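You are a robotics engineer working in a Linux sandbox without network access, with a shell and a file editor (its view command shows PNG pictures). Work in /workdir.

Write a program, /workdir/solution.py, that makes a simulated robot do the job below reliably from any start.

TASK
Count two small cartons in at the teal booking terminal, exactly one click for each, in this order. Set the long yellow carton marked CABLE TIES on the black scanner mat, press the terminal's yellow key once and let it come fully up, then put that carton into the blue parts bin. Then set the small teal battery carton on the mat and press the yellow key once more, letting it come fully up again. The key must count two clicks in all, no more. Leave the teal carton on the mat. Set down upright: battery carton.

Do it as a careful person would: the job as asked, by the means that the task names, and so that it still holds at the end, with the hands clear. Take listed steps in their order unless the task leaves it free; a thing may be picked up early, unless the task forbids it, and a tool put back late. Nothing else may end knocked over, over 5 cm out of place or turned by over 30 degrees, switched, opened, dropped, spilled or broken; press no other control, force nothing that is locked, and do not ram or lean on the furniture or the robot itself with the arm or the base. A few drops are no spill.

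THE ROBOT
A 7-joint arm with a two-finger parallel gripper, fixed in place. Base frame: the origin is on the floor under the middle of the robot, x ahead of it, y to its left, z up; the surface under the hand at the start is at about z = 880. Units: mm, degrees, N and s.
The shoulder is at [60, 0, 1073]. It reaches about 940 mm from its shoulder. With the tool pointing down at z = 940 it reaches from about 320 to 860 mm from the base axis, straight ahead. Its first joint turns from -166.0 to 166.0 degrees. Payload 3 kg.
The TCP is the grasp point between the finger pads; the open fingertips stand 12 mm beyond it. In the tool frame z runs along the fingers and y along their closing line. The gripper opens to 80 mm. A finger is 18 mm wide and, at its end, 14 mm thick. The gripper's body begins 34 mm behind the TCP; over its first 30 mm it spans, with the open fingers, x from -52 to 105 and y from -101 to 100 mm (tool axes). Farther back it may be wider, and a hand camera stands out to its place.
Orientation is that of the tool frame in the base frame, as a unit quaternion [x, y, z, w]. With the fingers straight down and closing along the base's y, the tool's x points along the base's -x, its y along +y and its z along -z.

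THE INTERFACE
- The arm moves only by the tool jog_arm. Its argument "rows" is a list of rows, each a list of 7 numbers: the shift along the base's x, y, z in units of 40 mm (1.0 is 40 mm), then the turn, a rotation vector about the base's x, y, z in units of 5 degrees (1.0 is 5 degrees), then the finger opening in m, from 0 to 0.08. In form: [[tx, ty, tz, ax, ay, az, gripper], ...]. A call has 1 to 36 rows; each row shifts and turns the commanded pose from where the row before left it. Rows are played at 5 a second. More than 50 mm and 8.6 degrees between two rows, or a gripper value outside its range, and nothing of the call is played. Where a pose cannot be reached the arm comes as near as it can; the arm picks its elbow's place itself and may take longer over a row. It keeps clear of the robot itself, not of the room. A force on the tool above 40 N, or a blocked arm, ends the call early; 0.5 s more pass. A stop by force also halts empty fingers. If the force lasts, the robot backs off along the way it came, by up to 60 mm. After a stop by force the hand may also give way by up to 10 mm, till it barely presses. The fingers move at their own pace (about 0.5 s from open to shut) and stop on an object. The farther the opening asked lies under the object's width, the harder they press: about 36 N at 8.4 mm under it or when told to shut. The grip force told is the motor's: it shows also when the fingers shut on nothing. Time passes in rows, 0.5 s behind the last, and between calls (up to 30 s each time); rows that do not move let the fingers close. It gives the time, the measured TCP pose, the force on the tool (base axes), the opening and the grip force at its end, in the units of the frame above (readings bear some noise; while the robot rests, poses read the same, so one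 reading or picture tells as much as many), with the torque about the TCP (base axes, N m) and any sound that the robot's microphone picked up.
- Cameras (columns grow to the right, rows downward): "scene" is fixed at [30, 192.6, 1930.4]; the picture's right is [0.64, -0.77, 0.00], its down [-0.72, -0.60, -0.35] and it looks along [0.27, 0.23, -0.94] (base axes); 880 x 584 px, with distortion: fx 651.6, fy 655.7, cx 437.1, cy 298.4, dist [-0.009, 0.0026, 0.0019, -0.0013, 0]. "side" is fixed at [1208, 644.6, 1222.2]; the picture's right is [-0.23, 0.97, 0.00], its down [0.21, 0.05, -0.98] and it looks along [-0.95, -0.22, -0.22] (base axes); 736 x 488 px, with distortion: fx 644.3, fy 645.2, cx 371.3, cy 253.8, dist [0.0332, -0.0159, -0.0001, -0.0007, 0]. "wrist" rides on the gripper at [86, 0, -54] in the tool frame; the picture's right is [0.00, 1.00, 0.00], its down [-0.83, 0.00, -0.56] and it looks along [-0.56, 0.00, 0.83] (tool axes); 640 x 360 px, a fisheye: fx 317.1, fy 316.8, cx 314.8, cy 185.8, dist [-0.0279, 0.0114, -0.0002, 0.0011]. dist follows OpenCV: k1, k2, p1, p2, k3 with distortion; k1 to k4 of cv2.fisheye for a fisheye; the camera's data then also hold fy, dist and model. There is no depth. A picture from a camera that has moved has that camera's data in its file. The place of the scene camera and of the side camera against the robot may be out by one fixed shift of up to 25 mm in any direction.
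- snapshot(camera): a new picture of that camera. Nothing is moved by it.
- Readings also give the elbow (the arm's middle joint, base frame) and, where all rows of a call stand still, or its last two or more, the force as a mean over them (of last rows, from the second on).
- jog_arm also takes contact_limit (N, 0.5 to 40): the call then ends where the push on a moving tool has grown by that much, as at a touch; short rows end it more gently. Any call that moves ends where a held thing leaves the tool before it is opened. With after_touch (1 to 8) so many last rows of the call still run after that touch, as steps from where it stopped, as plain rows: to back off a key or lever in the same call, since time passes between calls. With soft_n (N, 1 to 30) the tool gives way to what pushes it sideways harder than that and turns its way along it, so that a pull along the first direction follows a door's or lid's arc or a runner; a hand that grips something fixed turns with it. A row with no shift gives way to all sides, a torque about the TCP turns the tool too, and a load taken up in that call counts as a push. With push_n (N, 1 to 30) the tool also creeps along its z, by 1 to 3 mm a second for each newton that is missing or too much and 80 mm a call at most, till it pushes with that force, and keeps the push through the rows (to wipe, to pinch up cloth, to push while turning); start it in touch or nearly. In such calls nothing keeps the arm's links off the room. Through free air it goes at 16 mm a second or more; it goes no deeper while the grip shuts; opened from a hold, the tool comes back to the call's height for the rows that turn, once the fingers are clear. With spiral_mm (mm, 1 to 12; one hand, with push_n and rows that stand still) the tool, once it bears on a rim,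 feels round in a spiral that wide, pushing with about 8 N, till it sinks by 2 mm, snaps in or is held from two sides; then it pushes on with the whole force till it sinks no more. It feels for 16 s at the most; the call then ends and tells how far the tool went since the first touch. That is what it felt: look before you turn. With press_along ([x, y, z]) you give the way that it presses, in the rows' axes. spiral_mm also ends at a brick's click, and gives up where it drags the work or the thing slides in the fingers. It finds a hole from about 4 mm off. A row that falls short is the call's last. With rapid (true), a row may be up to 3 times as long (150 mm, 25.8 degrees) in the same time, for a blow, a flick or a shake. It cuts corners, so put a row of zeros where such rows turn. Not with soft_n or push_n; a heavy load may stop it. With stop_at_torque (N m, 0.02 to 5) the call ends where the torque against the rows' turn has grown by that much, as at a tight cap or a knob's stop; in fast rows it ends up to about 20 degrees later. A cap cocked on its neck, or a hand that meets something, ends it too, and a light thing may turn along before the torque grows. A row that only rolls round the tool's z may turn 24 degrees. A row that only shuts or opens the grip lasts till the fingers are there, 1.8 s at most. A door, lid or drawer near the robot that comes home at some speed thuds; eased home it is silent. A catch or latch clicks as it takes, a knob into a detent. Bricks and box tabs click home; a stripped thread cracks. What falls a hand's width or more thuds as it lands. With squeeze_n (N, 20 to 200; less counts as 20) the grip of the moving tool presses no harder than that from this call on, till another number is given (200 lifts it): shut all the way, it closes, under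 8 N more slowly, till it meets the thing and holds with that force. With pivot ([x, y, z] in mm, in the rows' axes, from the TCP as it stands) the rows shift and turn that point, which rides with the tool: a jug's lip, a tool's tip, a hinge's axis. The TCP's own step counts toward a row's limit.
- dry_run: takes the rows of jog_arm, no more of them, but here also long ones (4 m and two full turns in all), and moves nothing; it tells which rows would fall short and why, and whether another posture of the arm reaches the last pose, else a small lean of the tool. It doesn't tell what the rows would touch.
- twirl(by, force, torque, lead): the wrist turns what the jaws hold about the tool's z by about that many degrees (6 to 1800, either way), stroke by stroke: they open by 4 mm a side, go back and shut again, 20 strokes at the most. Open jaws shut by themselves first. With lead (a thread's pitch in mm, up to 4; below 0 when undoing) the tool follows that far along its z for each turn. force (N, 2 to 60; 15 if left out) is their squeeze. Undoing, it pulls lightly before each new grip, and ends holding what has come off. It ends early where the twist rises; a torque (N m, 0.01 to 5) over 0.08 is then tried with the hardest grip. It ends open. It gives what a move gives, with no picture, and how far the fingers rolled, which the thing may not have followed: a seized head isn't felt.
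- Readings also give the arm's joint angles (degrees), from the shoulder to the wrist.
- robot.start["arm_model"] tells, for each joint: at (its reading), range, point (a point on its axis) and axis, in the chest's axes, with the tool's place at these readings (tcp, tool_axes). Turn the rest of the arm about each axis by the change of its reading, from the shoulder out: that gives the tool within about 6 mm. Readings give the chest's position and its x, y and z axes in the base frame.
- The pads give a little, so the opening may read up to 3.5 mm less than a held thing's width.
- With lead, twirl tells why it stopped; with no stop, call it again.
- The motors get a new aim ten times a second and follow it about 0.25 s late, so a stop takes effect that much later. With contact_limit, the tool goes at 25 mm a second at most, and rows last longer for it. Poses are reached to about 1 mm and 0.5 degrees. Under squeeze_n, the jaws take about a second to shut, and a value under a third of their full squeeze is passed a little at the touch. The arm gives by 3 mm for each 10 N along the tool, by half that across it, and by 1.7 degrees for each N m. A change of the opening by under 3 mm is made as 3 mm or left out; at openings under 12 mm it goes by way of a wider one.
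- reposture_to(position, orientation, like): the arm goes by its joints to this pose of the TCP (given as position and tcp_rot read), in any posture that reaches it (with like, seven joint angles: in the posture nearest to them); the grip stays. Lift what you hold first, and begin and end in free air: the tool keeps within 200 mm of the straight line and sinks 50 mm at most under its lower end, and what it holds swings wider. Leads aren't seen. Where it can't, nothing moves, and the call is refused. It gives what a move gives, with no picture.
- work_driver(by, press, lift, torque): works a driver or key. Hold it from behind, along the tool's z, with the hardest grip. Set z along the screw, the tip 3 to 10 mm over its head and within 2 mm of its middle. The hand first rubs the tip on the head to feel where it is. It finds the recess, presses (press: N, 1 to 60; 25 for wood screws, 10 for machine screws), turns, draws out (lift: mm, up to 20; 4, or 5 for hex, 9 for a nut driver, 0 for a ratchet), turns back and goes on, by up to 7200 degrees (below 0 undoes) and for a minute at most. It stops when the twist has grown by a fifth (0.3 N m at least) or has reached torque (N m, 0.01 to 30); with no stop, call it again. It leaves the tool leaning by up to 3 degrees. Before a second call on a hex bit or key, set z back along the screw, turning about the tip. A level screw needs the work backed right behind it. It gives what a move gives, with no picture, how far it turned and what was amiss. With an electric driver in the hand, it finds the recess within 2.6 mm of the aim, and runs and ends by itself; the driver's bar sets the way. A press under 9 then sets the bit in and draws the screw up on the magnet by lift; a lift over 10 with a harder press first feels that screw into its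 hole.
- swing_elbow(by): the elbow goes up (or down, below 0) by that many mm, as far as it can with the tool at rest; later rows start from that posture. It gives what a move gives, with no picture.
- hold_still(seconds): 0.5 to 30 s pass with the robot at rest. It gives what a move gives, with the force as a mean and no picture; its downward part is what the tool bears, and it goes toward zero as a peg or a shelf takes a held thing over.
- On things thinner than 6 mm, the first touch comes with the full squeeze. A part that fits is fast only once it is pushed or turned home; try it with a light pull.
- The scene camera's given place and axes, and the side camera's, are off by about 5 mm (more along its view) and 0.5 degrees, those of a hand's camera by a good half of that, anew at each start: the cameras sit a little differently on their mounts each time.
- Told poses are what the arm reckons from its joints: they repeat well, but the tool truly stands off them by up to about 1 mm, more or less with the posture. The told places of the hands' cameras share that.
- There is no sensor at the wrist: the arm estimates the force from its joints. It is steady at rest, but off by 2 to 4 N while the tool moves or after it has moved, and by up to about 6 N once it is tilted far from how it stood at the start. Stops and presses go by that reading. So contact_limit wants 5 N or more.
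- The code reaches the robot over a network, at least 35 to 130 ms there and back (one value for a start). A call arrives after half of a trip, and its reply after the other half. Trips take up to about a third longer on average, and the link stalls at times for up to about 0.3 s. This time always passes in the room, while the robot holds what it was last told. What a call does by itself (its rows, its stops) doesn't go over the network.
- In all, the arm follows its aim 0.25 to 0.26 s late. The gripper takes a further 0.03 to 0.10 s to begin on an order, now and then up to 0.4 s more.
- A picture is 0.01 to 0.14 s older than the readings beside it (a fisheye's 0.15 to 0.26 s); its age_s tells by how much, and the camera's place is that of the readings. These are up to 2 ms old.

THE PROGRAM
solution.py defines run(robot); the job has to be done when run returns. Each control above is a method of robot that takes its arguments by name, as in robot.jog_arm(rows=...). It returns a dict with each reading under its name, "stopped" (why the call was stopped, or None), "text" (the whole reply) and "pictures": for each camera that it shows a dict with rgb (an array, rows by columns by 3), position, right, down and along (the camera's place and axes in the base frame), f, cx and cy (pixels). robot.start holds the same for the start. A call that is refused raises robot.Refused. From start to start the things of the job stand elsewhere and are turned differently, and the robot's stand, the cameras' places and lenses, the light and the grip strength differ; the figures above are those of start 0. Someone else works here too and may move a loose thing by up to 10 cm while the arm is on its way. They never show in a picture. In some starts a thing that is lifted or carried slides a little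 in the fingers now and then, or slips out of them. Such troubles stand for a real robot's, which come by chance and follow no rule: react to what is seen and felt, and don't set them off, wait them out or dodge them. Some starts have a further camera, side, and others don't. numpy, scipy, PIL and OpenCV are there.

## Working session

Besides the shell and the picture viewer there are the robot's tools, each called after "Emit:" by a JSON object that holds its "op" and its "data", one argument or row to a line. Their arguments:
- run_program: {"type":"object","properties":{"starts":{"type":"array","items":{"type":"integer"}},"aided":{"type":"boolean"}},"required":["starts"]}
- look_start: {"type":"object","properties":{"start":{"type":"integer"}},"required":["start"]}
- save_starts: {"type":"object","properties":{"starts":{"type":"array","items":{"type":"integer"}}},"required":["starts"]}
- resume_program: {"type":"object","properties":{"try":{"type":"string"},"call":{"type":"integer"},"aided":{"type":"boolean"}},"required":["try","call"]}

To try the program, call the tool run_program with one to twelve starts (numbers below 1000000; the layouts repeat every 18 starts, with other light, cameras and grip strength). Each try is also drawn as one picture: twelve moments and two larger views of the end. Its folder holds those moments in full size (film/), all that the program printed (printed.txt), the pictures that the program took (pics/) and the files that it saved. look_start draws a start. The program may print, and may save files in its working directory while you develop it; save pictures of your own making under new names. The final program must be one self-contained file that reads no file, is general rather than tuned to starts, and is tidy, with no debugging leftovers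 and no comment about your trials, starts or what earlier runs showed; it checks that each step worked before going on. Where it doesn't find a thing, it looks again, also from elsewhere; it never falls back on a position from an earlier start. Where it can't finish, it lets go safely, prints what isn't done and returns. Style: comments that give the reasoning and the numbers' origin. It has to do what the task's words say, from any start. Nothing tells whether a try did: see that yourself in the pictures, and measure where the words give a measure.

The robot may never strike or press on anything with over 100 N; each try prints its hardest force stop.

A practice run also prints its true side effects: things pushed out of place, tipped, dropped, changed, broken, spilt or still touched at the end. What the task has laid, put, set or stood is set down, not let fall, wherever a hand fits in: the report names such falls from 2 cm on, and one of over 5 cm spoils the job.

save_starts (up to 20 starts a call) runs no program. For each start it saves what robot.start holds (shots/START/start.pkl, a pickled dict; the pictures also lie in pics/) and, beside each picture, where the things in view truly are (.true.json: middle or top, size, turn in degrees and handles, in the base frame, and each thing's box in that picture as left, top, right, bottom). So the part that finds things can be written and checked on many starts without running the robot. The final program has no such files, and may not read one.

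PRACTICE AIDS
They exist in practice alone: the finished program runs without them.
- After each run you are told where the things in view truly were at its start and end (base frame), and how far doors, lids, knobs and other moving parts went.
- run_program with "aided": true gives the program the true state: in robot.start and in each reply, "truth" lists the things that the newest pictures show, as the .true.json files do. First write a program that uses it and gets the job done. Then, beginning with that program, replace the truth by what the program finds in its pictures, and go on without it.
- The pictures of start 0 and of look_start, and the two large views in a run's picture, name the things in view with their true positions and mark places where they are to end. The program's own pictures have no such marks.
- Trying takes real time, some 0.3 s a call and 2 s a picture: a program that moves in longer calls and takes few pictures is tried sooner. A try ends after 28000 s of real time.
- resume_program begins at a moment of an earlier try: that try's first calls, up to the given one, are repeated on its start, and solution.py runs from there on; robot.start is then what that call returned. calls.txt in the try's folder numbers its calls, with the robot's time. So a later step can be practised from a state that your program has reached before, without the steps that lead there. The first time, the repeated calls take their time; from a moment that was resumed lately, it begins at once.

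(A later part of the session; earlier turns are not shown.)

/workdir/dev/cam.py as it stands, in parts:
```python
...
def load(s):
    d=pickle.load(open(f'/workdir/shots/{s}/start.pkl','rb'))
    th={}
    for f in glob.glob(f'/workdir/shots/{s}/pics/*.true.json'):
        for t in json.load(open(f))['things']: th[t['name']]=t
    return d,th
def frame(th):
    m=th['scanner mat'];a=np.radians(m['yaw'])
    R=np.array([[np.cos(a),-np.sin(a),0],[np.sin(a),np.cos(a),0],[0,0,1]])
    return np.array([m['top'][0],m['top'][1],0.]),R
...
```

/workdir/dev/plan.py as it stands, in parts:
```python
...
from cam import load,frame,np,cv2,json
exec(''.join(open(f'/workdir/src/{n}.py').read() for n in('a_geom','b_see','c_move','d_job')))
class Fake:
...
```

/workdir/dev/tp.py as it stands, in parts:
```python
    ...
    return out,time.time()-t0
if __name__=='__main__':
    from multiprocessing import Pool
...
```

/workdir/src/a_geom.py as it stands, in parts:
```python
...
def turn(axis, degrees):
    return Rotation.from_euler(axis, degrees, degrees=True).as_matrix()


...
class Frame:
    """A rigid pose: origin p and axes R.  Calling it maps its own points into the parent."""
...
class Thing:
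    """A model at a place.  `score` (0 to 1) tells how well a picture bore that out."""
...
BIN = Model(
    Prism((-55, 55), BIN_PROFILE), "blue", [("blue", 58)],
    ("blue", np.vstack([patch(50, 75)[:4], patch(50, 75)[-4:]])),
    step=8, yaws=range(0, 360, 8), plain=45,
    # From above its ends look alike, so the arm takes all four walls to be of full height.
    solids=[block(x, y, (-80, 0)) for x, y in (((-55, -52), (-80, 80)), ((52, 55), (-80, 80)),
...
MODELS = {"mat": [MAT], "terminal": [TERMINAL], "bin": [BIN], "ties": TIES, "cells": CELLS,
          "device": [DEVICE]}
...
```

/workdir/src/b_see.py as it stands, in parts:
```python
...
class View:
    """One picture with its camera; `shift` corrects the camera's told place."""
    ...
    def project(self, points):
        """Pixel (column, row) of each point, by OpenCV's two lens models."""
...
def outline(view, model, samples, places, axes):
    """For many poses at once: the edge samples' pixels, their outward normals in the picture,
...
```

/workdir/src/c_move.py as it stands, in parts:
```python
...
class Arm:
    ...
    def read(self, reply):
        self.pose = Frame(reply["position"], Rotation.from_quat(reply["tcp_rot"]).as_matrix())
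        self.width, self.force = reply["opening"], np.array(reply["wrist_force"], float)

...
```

View /workdir/v/a.png

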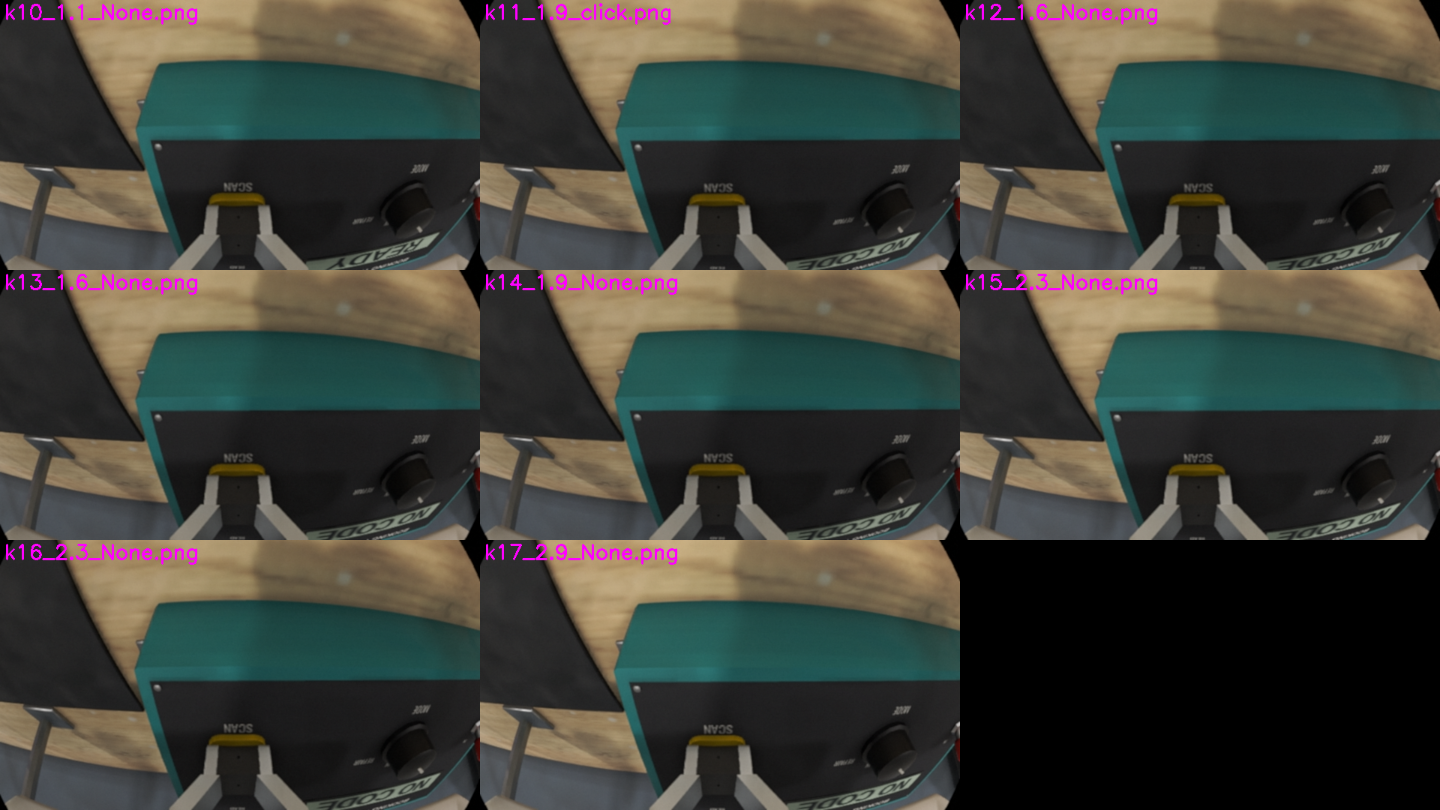

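```bash
cd /workdir; cut -c1-200 runs/012_start17/printed.txt | sed -n '17,24p;100,150p'; cd dev; cat > lg.py <<'EOF'
"""lg.py RUN[:START] i j k ... | a-b : logged pictures with the fits drawn"""
import sys,pickle,glob
from cam import np,cv2
exec(''.join(open(f'/workdir/src/{n}.py').read() for n in('a_geom','b_see','c_move','d_job')))
def log(run):
    r,_,s=str(run).partition(':')
    return pickle.load(open(glob.glob(f'/workdir/runs/{int(r):03d}_start{s or "*"}/log.pkl')[0],'rb'))
def pic(e,i,extra=()):
    v=View(e['pic']);im=cv2.cvtColor(np.asarray(e['pic']['rgb']),cv2.COLOR_RGB2BGR).copy()
    for f in [Thing(MODELS[mi[0]][mi[1]],Frame(p,R),s) for k,mi,p,R,s in e['fits']]+list(extra):
        px,_,w=(a[0] for a in outline(v,f.model,f.model.dense,f.frame.p[None],f.frame.R[None]))
        for q in px[w>0]: cv2.circle(im,(int(q[0]),int(q[1])),1,(0,0,255),-1)
    im=cv2.resize(im,(640,360)) if im.shape[1]!=640 else im
    cv2.putText(im,f"#{i} t{e['t']:.0f} "+' '.join(f'{f[0]}:{f[4]:.2f}' for f in e['fits']),(4,18),0,.6,(255,0,255),2);return im
def sheet(T,cols=3,out='/workdir/v/a.png'):
    while len(T)%cols:T.append(np.zeros_like(T[0]))
    im=np.vstack([np.hstack(T[i:i+cols]) for i in range(0,len(T),cols)]);k=min(1,1500/im.shape[1])
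    cv2.imwrite(out,cv2.resize(im,None,fx=k,fy=k,interpolation=cv2.INTER_AREA))
if __name__=='__main__':
    T=[]
    for a in sys.argv[1:]:
        if ':' in a: L=log(a); continue
        for i in (range(int(a.split('-')[0]),int(a.split('-')[1])+1) if '-' in a else [int(a)]): T.append(pic(L[i],i))
    sheet(T,2 if len(T)<=4 else 3 if len(T)<=12 else 4)
EOF
python3 lg.py 12:6 0 1 2 5 16 17 12:17 2 14 15 18 21 22
```

```text
   7.8 choose to look from: [605.0, 568.0, 1092.0] [226.0, 12.0, 0.0] tw0 sp688
  17.3 jog n26  -> [604.4, 568.8, 1092.6] err1.3 F[-2.6, 0.7, -1.5] w80.0 g0.1 q[50, 40, -5, 60, 4, 68, -1]  
  17.3 find fish #2 ('bin', 0) s0.85 [699.4, 633.8, 960.0] [-0.7, 0.0, 0.0] TRUE [700.0, 640.0, 920.0] y180.0 t0
  17.3 choose to look from: [626.0, 561.0, 1073.0] [225.0, 24.0, 0.0] tw-0 sp651
  19.0 jog n3  -> [625.8, 561.3, 1074.0] err1.1 F[-0.6, -1.0, -1.4] w80.0 g0.0 q[49, 34, -5, 78, 5, 45, -3]  
  19.0 find fish #3 ('bin', 0) s0.55 [700.1, 620.3, 960.0] [-0.5, 0.0, 0.0] TRUE [700.0, 640.0, 920.0] y180.0 t0
  19.0 choose to look from: [138.0, 636.0, 1015.0] [192.0, 0.0, 0.0] tw71 sp573
  24.9 jog n23  -> [136.4, 636.8, 1013.8] err2.3 F[-1.8, -1.5, -3.0] w80.0 g0.1 q[80, 19, 4, 102, -1, 60, 72]  
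  97.1 jog n11 {'contact_limit': 7} -> [702.9, 611.2, 978.9] err29.6 F[-2.1, -0.6, -1.3] w49.5 g18.0 q[30, 65, 24, 43, 0, 46, -40]  stopped in row 2: the force on the tool changed by as much as was as
  98.2 jog n3  -> [702.7, 609.7, 1005.0] err0.6 F[-1.9, 0.2, -1.6] w49.5 g18.6 q[30, 63, 24, 44, 0, 46, -39]  
  98.2   check_load #22 ('ties', 0) s0.20 [703.5, 612.8, 1009.0] [75.1, 21.7, -0.2] TRUE [702.0, 607.0, 990.0] y-105.0 t22 gap 21.9
Hindered: the carton met something on its way down.
  98.2 find radi #23 ('cells', 0) s0.86 [221.3, 530.0, 934.0] [61.5, 0.0, 0.0] TRUE [220.0, 531.0, 907.0] y-118.0 t0
  98.2 find radi bin None TRUE [700.0, 637.0, 920.0] y180.0 t0
  98.2 choose into the bin: [703.0, 610.0, 952.0] [256.0, 35.0, 0.0] tw-32 sp710
 100.1 jog n2  -> [702.4, 609.7, 1005.5] err0.6 F[-1.8, 0.4, -1.5] w49.5 g18.4 q[30, 63, 24, 43, 0, 47, -40]  
 100.1   check_load #24 ('ties', 0) s0.19 [703.3, 613.3, 1009.0] [75.7, 22.0, 0.4] TRUE [702.0, 607.0, 991.0] y-104.0 t22 gap 22.4
 100.1   check_bin #24 ('bin', 0) s0.46 [698.7, 609.2, 960.0] [-0.2, 0.0, 0.0] TRUE [700.0, 637.0, 920.0] y180.0 t0 gap 11.1
 100.1 find fish bin None TRUE [700.0, 637.0, 920.0] y180.0 t0
 100.1 choose into the bin: [703.0, 610.0, 952.0] [256.0, 35.0, 0.0] tw-32 sp710
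 101.5 jog n2  -> [702.2, 610.1, 1005.3] err0.4 F[-1.6, 0.2, -2.6] w49.5 g17.9 q[31, 64, 24, 42, 0, 48, -39]  
 103.6 jog n12 {'contact_limit': 7} -> [702.3, 610.6, 978.3] err29.0 F[-3.1, 1.2, 1.3] w49.5 g18.5 q[30, 65, 24, 44, 0, 45, -40]  stopped in row 3: the force on the tool changed by as much as was aske
 104.8 jog n11 {'contact_limit': 7} -> [702.9, 609.9, 978.3] err29.0 F[-1.1, 1.1, 1.5] w49.5 g18.8 q[30, 65, 24, 44, 0, 45, -39]  stopped in row 2: the force on the tool changed by as much as was aske
 106.0 jog n3  -> [702.5, 611.1, 1005.5] err0.9 F[-2.2, -1.1, -2.3] w49.5 g18.0 q[30, 64, 25, 42, 0, 48, -40]  
 106.0   check_load #25 ('ties', 0) s0.18 [703.4, 614.5, 1009.5] [75.9, 21.7, 0.6] TRUE [702.0, 608.0, 991.0] y-104.0 t22 gap 22.3
Hindered: the carton met something on its way down.
 106.0 find radi #26 ('cells', 0) s0.86 [221.3, 530.0, 934.0] [61.5, 0.0, 0.0] TRUE [220.0, 531.0, 907.0] y-118.0 t0
 106.0 find radi bin None TRUE [700.0, 635.0, 920.0] y-179.0 t0
 106.0 choose into the bin: [703.0, 610.0, 952.0] [256.0, 35.0, 0.0] tw-32 sp710
 107.9 jog n2  -> [702.3, 609.6, 1004.8] err0.8 F[-3.0, -0.1, -0.2] w49.5 g18.6 q[30, 64, 24, 42, 0, 48, -39]  
 107.9   check_load #27 ('ties', 0) s0.19 [703.2, 613.2, 1008.4] [75.7, 22.4, 0.2] TRUE [702.0, 607.0, 990.0] y-104.0 t23 gap 22.2
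 107.9   check_bin #27 ('bin', 0) s0.48 [698.8, 609.6, 960.0] [0.6, 0.0, 0.0] TRUE [700.0, 635.0, 920.0] y-179.0 t0 gap 10.7
 107.9 find fish bin None TRUE [700.0, 635.0, 920.0] y-179.0 t0
 107.9 choose into the bin: [703.0, 610.0, 952.0] [256.0, 35.0, 0.0] tw-32 sp710
 109.2 jog n2  -> [702.5, 610.8, 1005.6] err0.6 F[-1.5, -0.2, -0.4] w49.5 g18.7 q[31, 63, 24, 43, 0, 47, -39]  
 111.5 jog n13 {'contact_limit': 7} -> [702.7, 609.9, 977.8] err28.5 F[-1.6, 1.6, 0.8] w49.5 g18.5 q[30, 64, 24, 45, 0, 44, -40]  stopped in row 4: the force on the tool changed by as much as was aske
 112.6 jog n11 {'contact_limit': 7} -> [702.7, 609.9, 977.0] err27.7 F[-4.2, 0.2, -0.8] w49.5 g18.9 q[30, 64, 24, 45, 0, 44, -40]  stopped in row 2: the force on the tool changed by as much as was ask
 113.8 jog n3  -> [701.5, 610.6, 1005.4] err1.1 F[-3.0, -1.9, -4.7] w49.5 g18.1 q[30, 63, 24, 43, 0, 48, -39]  
 113.8   check_load #28 ('ties', 0) s0.20 [702.4, 614.0, 1008.9] [75.8, 22.2, 0.5] TRUE [701.0, 608.0, 990.0] y-104.0 t23 gap 22.5
Hindered: the carton met something on its way down.
 113.8 find radi #29 ('cells', 0) s0.87 [222.2, 528.6, 934.0] [57.6, 0.0, 0.0] TRUE [220.0, 531.0, 907.0] y-118.0 t0
 113.8 find radi bin None TRUE [699.0, 631.0, 920.0] y-180.0 t0
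 113.8 choose into the bin: [703.0, 610.0, 952.0] [256.0, 35.0, 0.0] tw-32 sp710
 115.6 jog n2  -> [702.7, 610.3, 1005.2] err0.2 F[-2.0, -1.9, -2.3] w49.5 g18.8 q[30, 63, 24, 43, 0, 47, -39]  
 115.6   check_load #30 ('ties', 0) s0.20 [703.5, 613.5, 1008.5] [75.4, 22.2, -0.2] TRUE [702.0, 607.0, 990.0] y-105.0 t23 gap 22.4
 115.6   check_bin #30 ('bin', 0) s0.62 [698.9, 629.3, 960.0] [0.0, 0.0, 0.0] TRUE [699.0, 631.0, 920.0] y-180.0 t0 gap 9.1
Hindered: no clear way into the bin.
 115.6 find radi #31 ('cells', 0) s0.87 [222.0, 528.6, 934.0] [58.0, 0.0, 0.0] TRUE [220.0, 531.0, 907.0] y-118.0 t0
 115.6 find radi bin None TRUE [699.0, 631.0, 920.0] y-180.0 t0
 115.6 choose onto the mat: [423.0, 627.0, 919.0] [240.0, 35.0, 0.0] tw0 sp535
 121.5 jog n16  -> [423.4, 627.0, 951.3] err0.4 F[-0.5, 0.1, -1.4] w49.5 g18.0 q[55, 29, 4, 111, -11, 6, 8]  
 121.5   check_load #32 ('ties', 0) s0.19 [424.4, 628.8, 956.5] [60.0, 18.4, -0.2] TRUE [422.0, 625.0, 936.0] y-120.0 t23 gap 18.2
 123.2 jog n14 {'contact_limit': 7} -> [423.4, 627.1, 938.4] err25.1 F[-1.2, 0.8, -2.5] w49.5 g18.2 q[55, 30, 4, 111, -11, 4, 9]  stopped in row 2: the force on the tool changed by as much as was aske
 124.5 jog n13 {'contact_limit': 7} -> [423.5, 627.9, 931.9] err18.6 F[-1.1, 1.1, -2.3] w49.5 g18.5 q[56, 31, 3, 111, -11, 3, 9]  stopped in row 2: the force on the tool changed by as much as was aske
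 126.3 jog n13 {'contact_limit': 7} -> [423.4, 626.9, 924.7] err11.4 F[0.1, -0.2, -0.8] w49.5 g18.0 q[55, 32, 3, 111, -11, 3, 9]  stopped in row 6: the force on the tool changed by as much as was aske
 129.0 jog n11 {'contact_limit': 7} -> [423.3, 627.0, 919.5] err6.2 F[-1.1, -1.4, 2.1] w49.5 g18.8 q[56, 32, 3, 111, -11, 1, 9]  stopped in row 10: the force on the tool changed by as much as was ask
 130.0 jog n1 {'squeeze_n': 20} -> [423.4, 627.0, 919.5] err0.6 F[-1.7, -0.6, -0.4] w70.6 g0.1 q[56, 32, 3, 111, -11, 2, 9]  
 131.1 jog n3  -> [423.3, 627.2, 956.6] err0.2 F[-2.8, 0.6, -0.4] w70.6 g0.0 q[54, 28, 5, 111, -11, 6, 8]  
 131.1 choose to look from: [398.0, 583.0, 1005.0] [240.0, 24.0, 0.0] tw0 sp516
```

View /workdir/v/a.png

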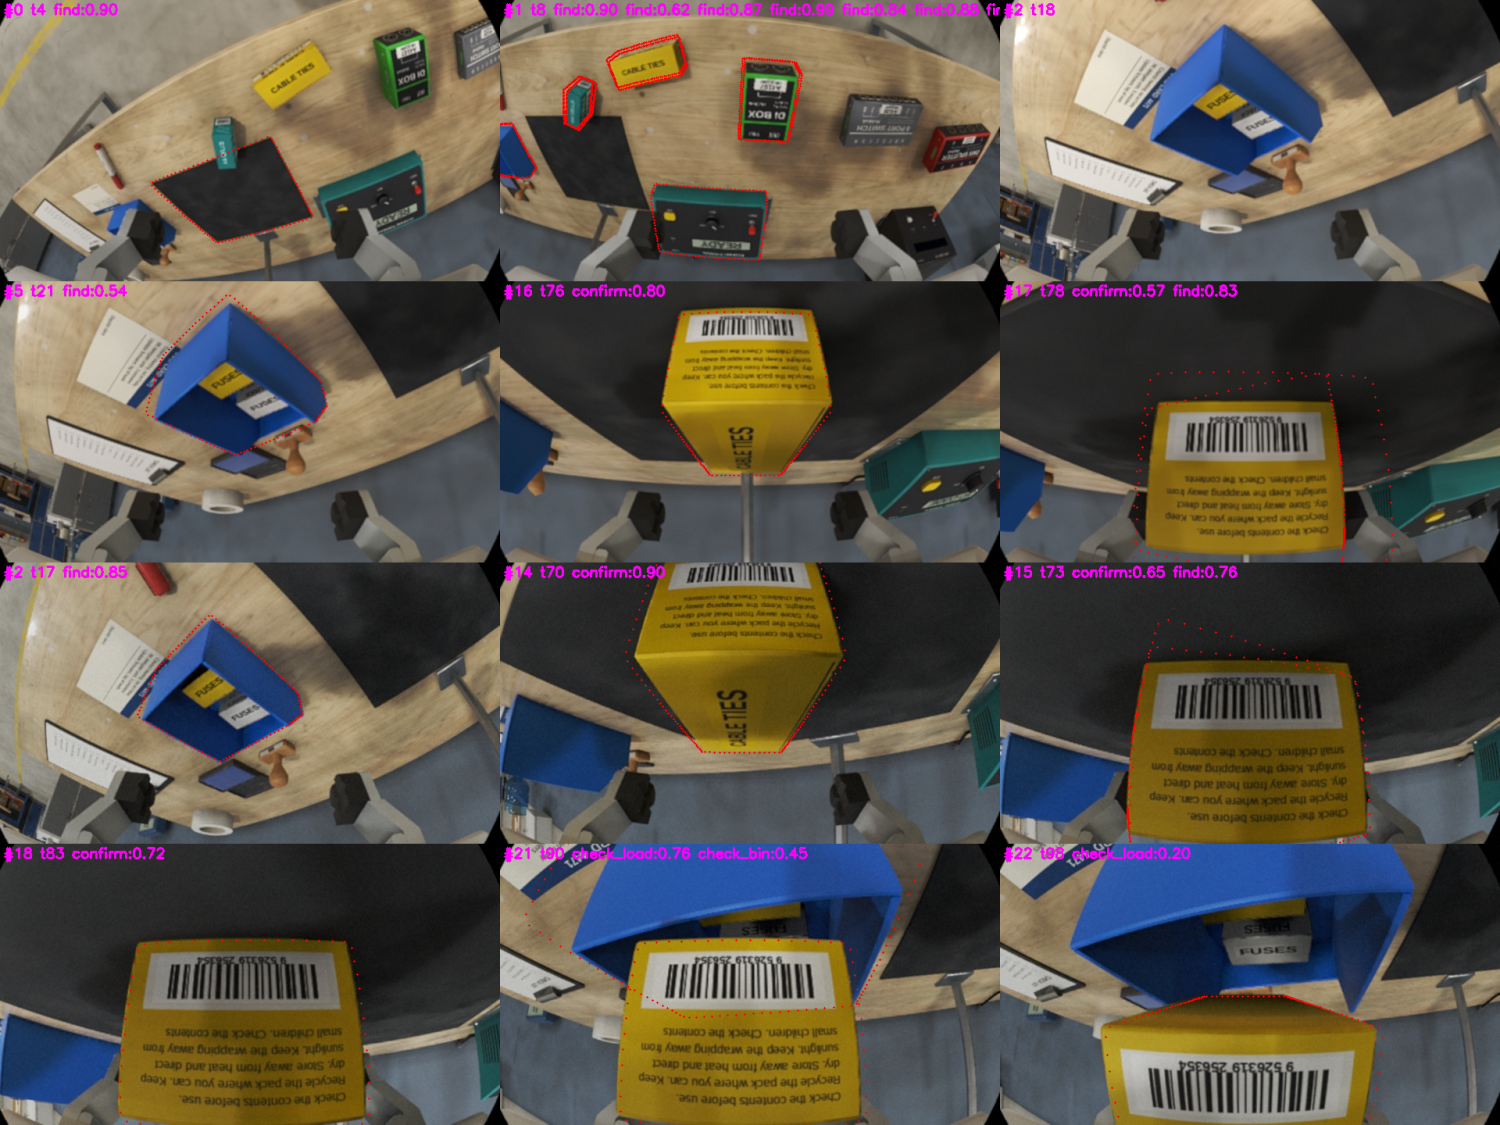

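```bash
cd /workdir/dev; cat > tb.py <<'EOF'
import sys
from lg import *
def truth_thing(e,name='parts bin'):
    t=[t for t in e['truth'] if t['name']==name][0]
    if name=='parts bin': return Thing(BIN,Frame(t['centre'][:2]+[960],turn('z',t['yaw']+180)))
def wire(e,th,k=3,box=None):
    v=View(e['pic']);im=cv2.cvtColor(np.asarray(e['pic']['rgb']),cv2.COLOR_RGB2BGR)
    px=v.project(th.frame(th.model.shape.wire));c=px.mean(0);r=int(min(np.ptp(px,axis=0).max()/2+25,200));k=720/(2*r)
    M=np.array([[k,0,-(c[0]-r)*k],[0,k,-(c[1]-r)*k]]);im=cv2.warpAffine(im,M,(720,720),flags=cv2.INTER_CUBIC)
    for q in px: cv2.circle(im,(int((q[0]-c[0]+r)*k),int((q[1]-c[1]+r)*k)),2,(0,0,255),-1)
    return im
if __name__=='__main__':
    T=[]
    for run,i in (('12:6',5),('12:17',3),('12:7',1),('12:11',1)):
        L=log(run)
        while not (L[i]['cam']=='wrist' and any(f[1][0]=='bin' for f in L[i]['fits'])): i+=1
        T.append(wire(L[i],truth_thing(L[i])))
    sheet(T,2)
EOF
python3 tb.py; grep -h "'bin'" ../runs/012_start{7,11}/printed.txt | cut -c1-150; python3 - <<'EOF'
import json,glob
print({(t['name'],t['centre'][2] if 'centre' in t else t.get('top',[0,0,0])[2]) for f in glob.glob('/workdir/shots/*/pics/*scene*.true.json') for t in (lambda d:d if isinstance(d,list) else d.get('things',[]))(json.load(open(f)))})
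EOF
```

```text
   0.0 find radi #-1 ('bin', 0) s0.92 [846.8, -7.6, 960.0] [-45.5, 0.0, 0.0]
   3.3 find fish #0 ('bin', 0) s0.67 [836.7, -4.5, 960.0] [-46.3, 0.0, 0.0] TRUE [842.0, -7.0, 920.0] y135.0 t0
  12.3 find fish #1 ('bin', 0) s0.80 [834.9, -8.0, 960.0] [-45.3, 0.0, 0.0] TRUE [842.0, -7.0, 920.0] y135.0 t0
  25.8 find radi #6 ('bin', 0) s0.92 [845.8, -19.0, 960.0] [-45.5, 0.0, 0.0] TRUE [842.0, -7.0, 920.0] y135.0 t0
  69.0 find radi #15 ('bin', 0) s0.92 [845.9, -19.0, 960.0] [-45.6, 0.0, 0.0] TRUE [842.0, -7.0, 920.0] y135.0 t0
  74.6   check_bin #16 ('bin', 0) s0.73 [842.3, -4.8, 960.0] [-45.2, 0.0, 0.0] TRUE [842.0, -7.0, 920.0] y135.0 t0 gap 8.0
  98.2 find radi #22 ('bin', 0) s0.91 [845.9, -19.0, 960.0] [-45.6, 0.0, 0.0] TRUE [842.0, -7.0, 920.0] y135.0 t0
   0.0 find radi #-1 ('bin', 0) s0.99 [601.6, 386.8, 960.0] [-44.6, 0.0, 0.0]
   6.2 find fish #0 ('bin', 0) s0.69 [553.6, 374.4, 960.0] [45.2, 0.0, 0.0] TRUE [594.0, 382.0, 920.0] y135.0 t0
  14.3 find fish #1 ('bin', 0) s0.85 [589.3, 374.8, 960.0] [-44.2, 0.0, 0.0] TRUE [594.0, 382.0, 920.0] y135.0 t0
  16.0 find fish #2 ('bin', 0) s0.84 [590.6, 375.9, 960.0] [-44.8, 0.0, 0.0] TRUE [594.0, 382.0, 920.0] y135.0 t0
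  32.3 find radi #7 ('bin', 0) s0.99 [602.0, 366.9, 960.0] [-44.5, 0.0, 0.0] TRUE [594.0, 382.0, 920.0] y135.0 t0
  80.1 find radi #16 ('bin', 0) s0.99 [602.0, 367.0, 960.0] [-44.7, 0.0, 0.0] TRUE [594.0, 382.0, 920.0] y135.0 t0
  85.0   check_bin #17 ('bin', 0) s0.66 [593.1, 381.2, 960.0] [-45.5, 0.0, 0.0] TRUE [594.0, 382.0, 920.0] y135.0 t0 gap 5.8
 110.3 find radi #23 ('bin', 0) s0.99 [601.5, 366.6, 960.0] [-44.5, 0.0, 0.0] TRUE [594.0, 382.0, 920.0] y135.0 t0
{('marker pen', 889.0), ('tagged direct box', 905.0), ('battery box', 907.0), ('scanner mat', 884.0), ('booking terminal scan key', 938.0), ('tagged network switch', 895.0), ('booking terminal mode dial', 947.0), ('parts bin', 920.0), ('cable tie box', 900.0), ('box of fuses', 898.0), ('booking terminal power switch', 955.0)}
```

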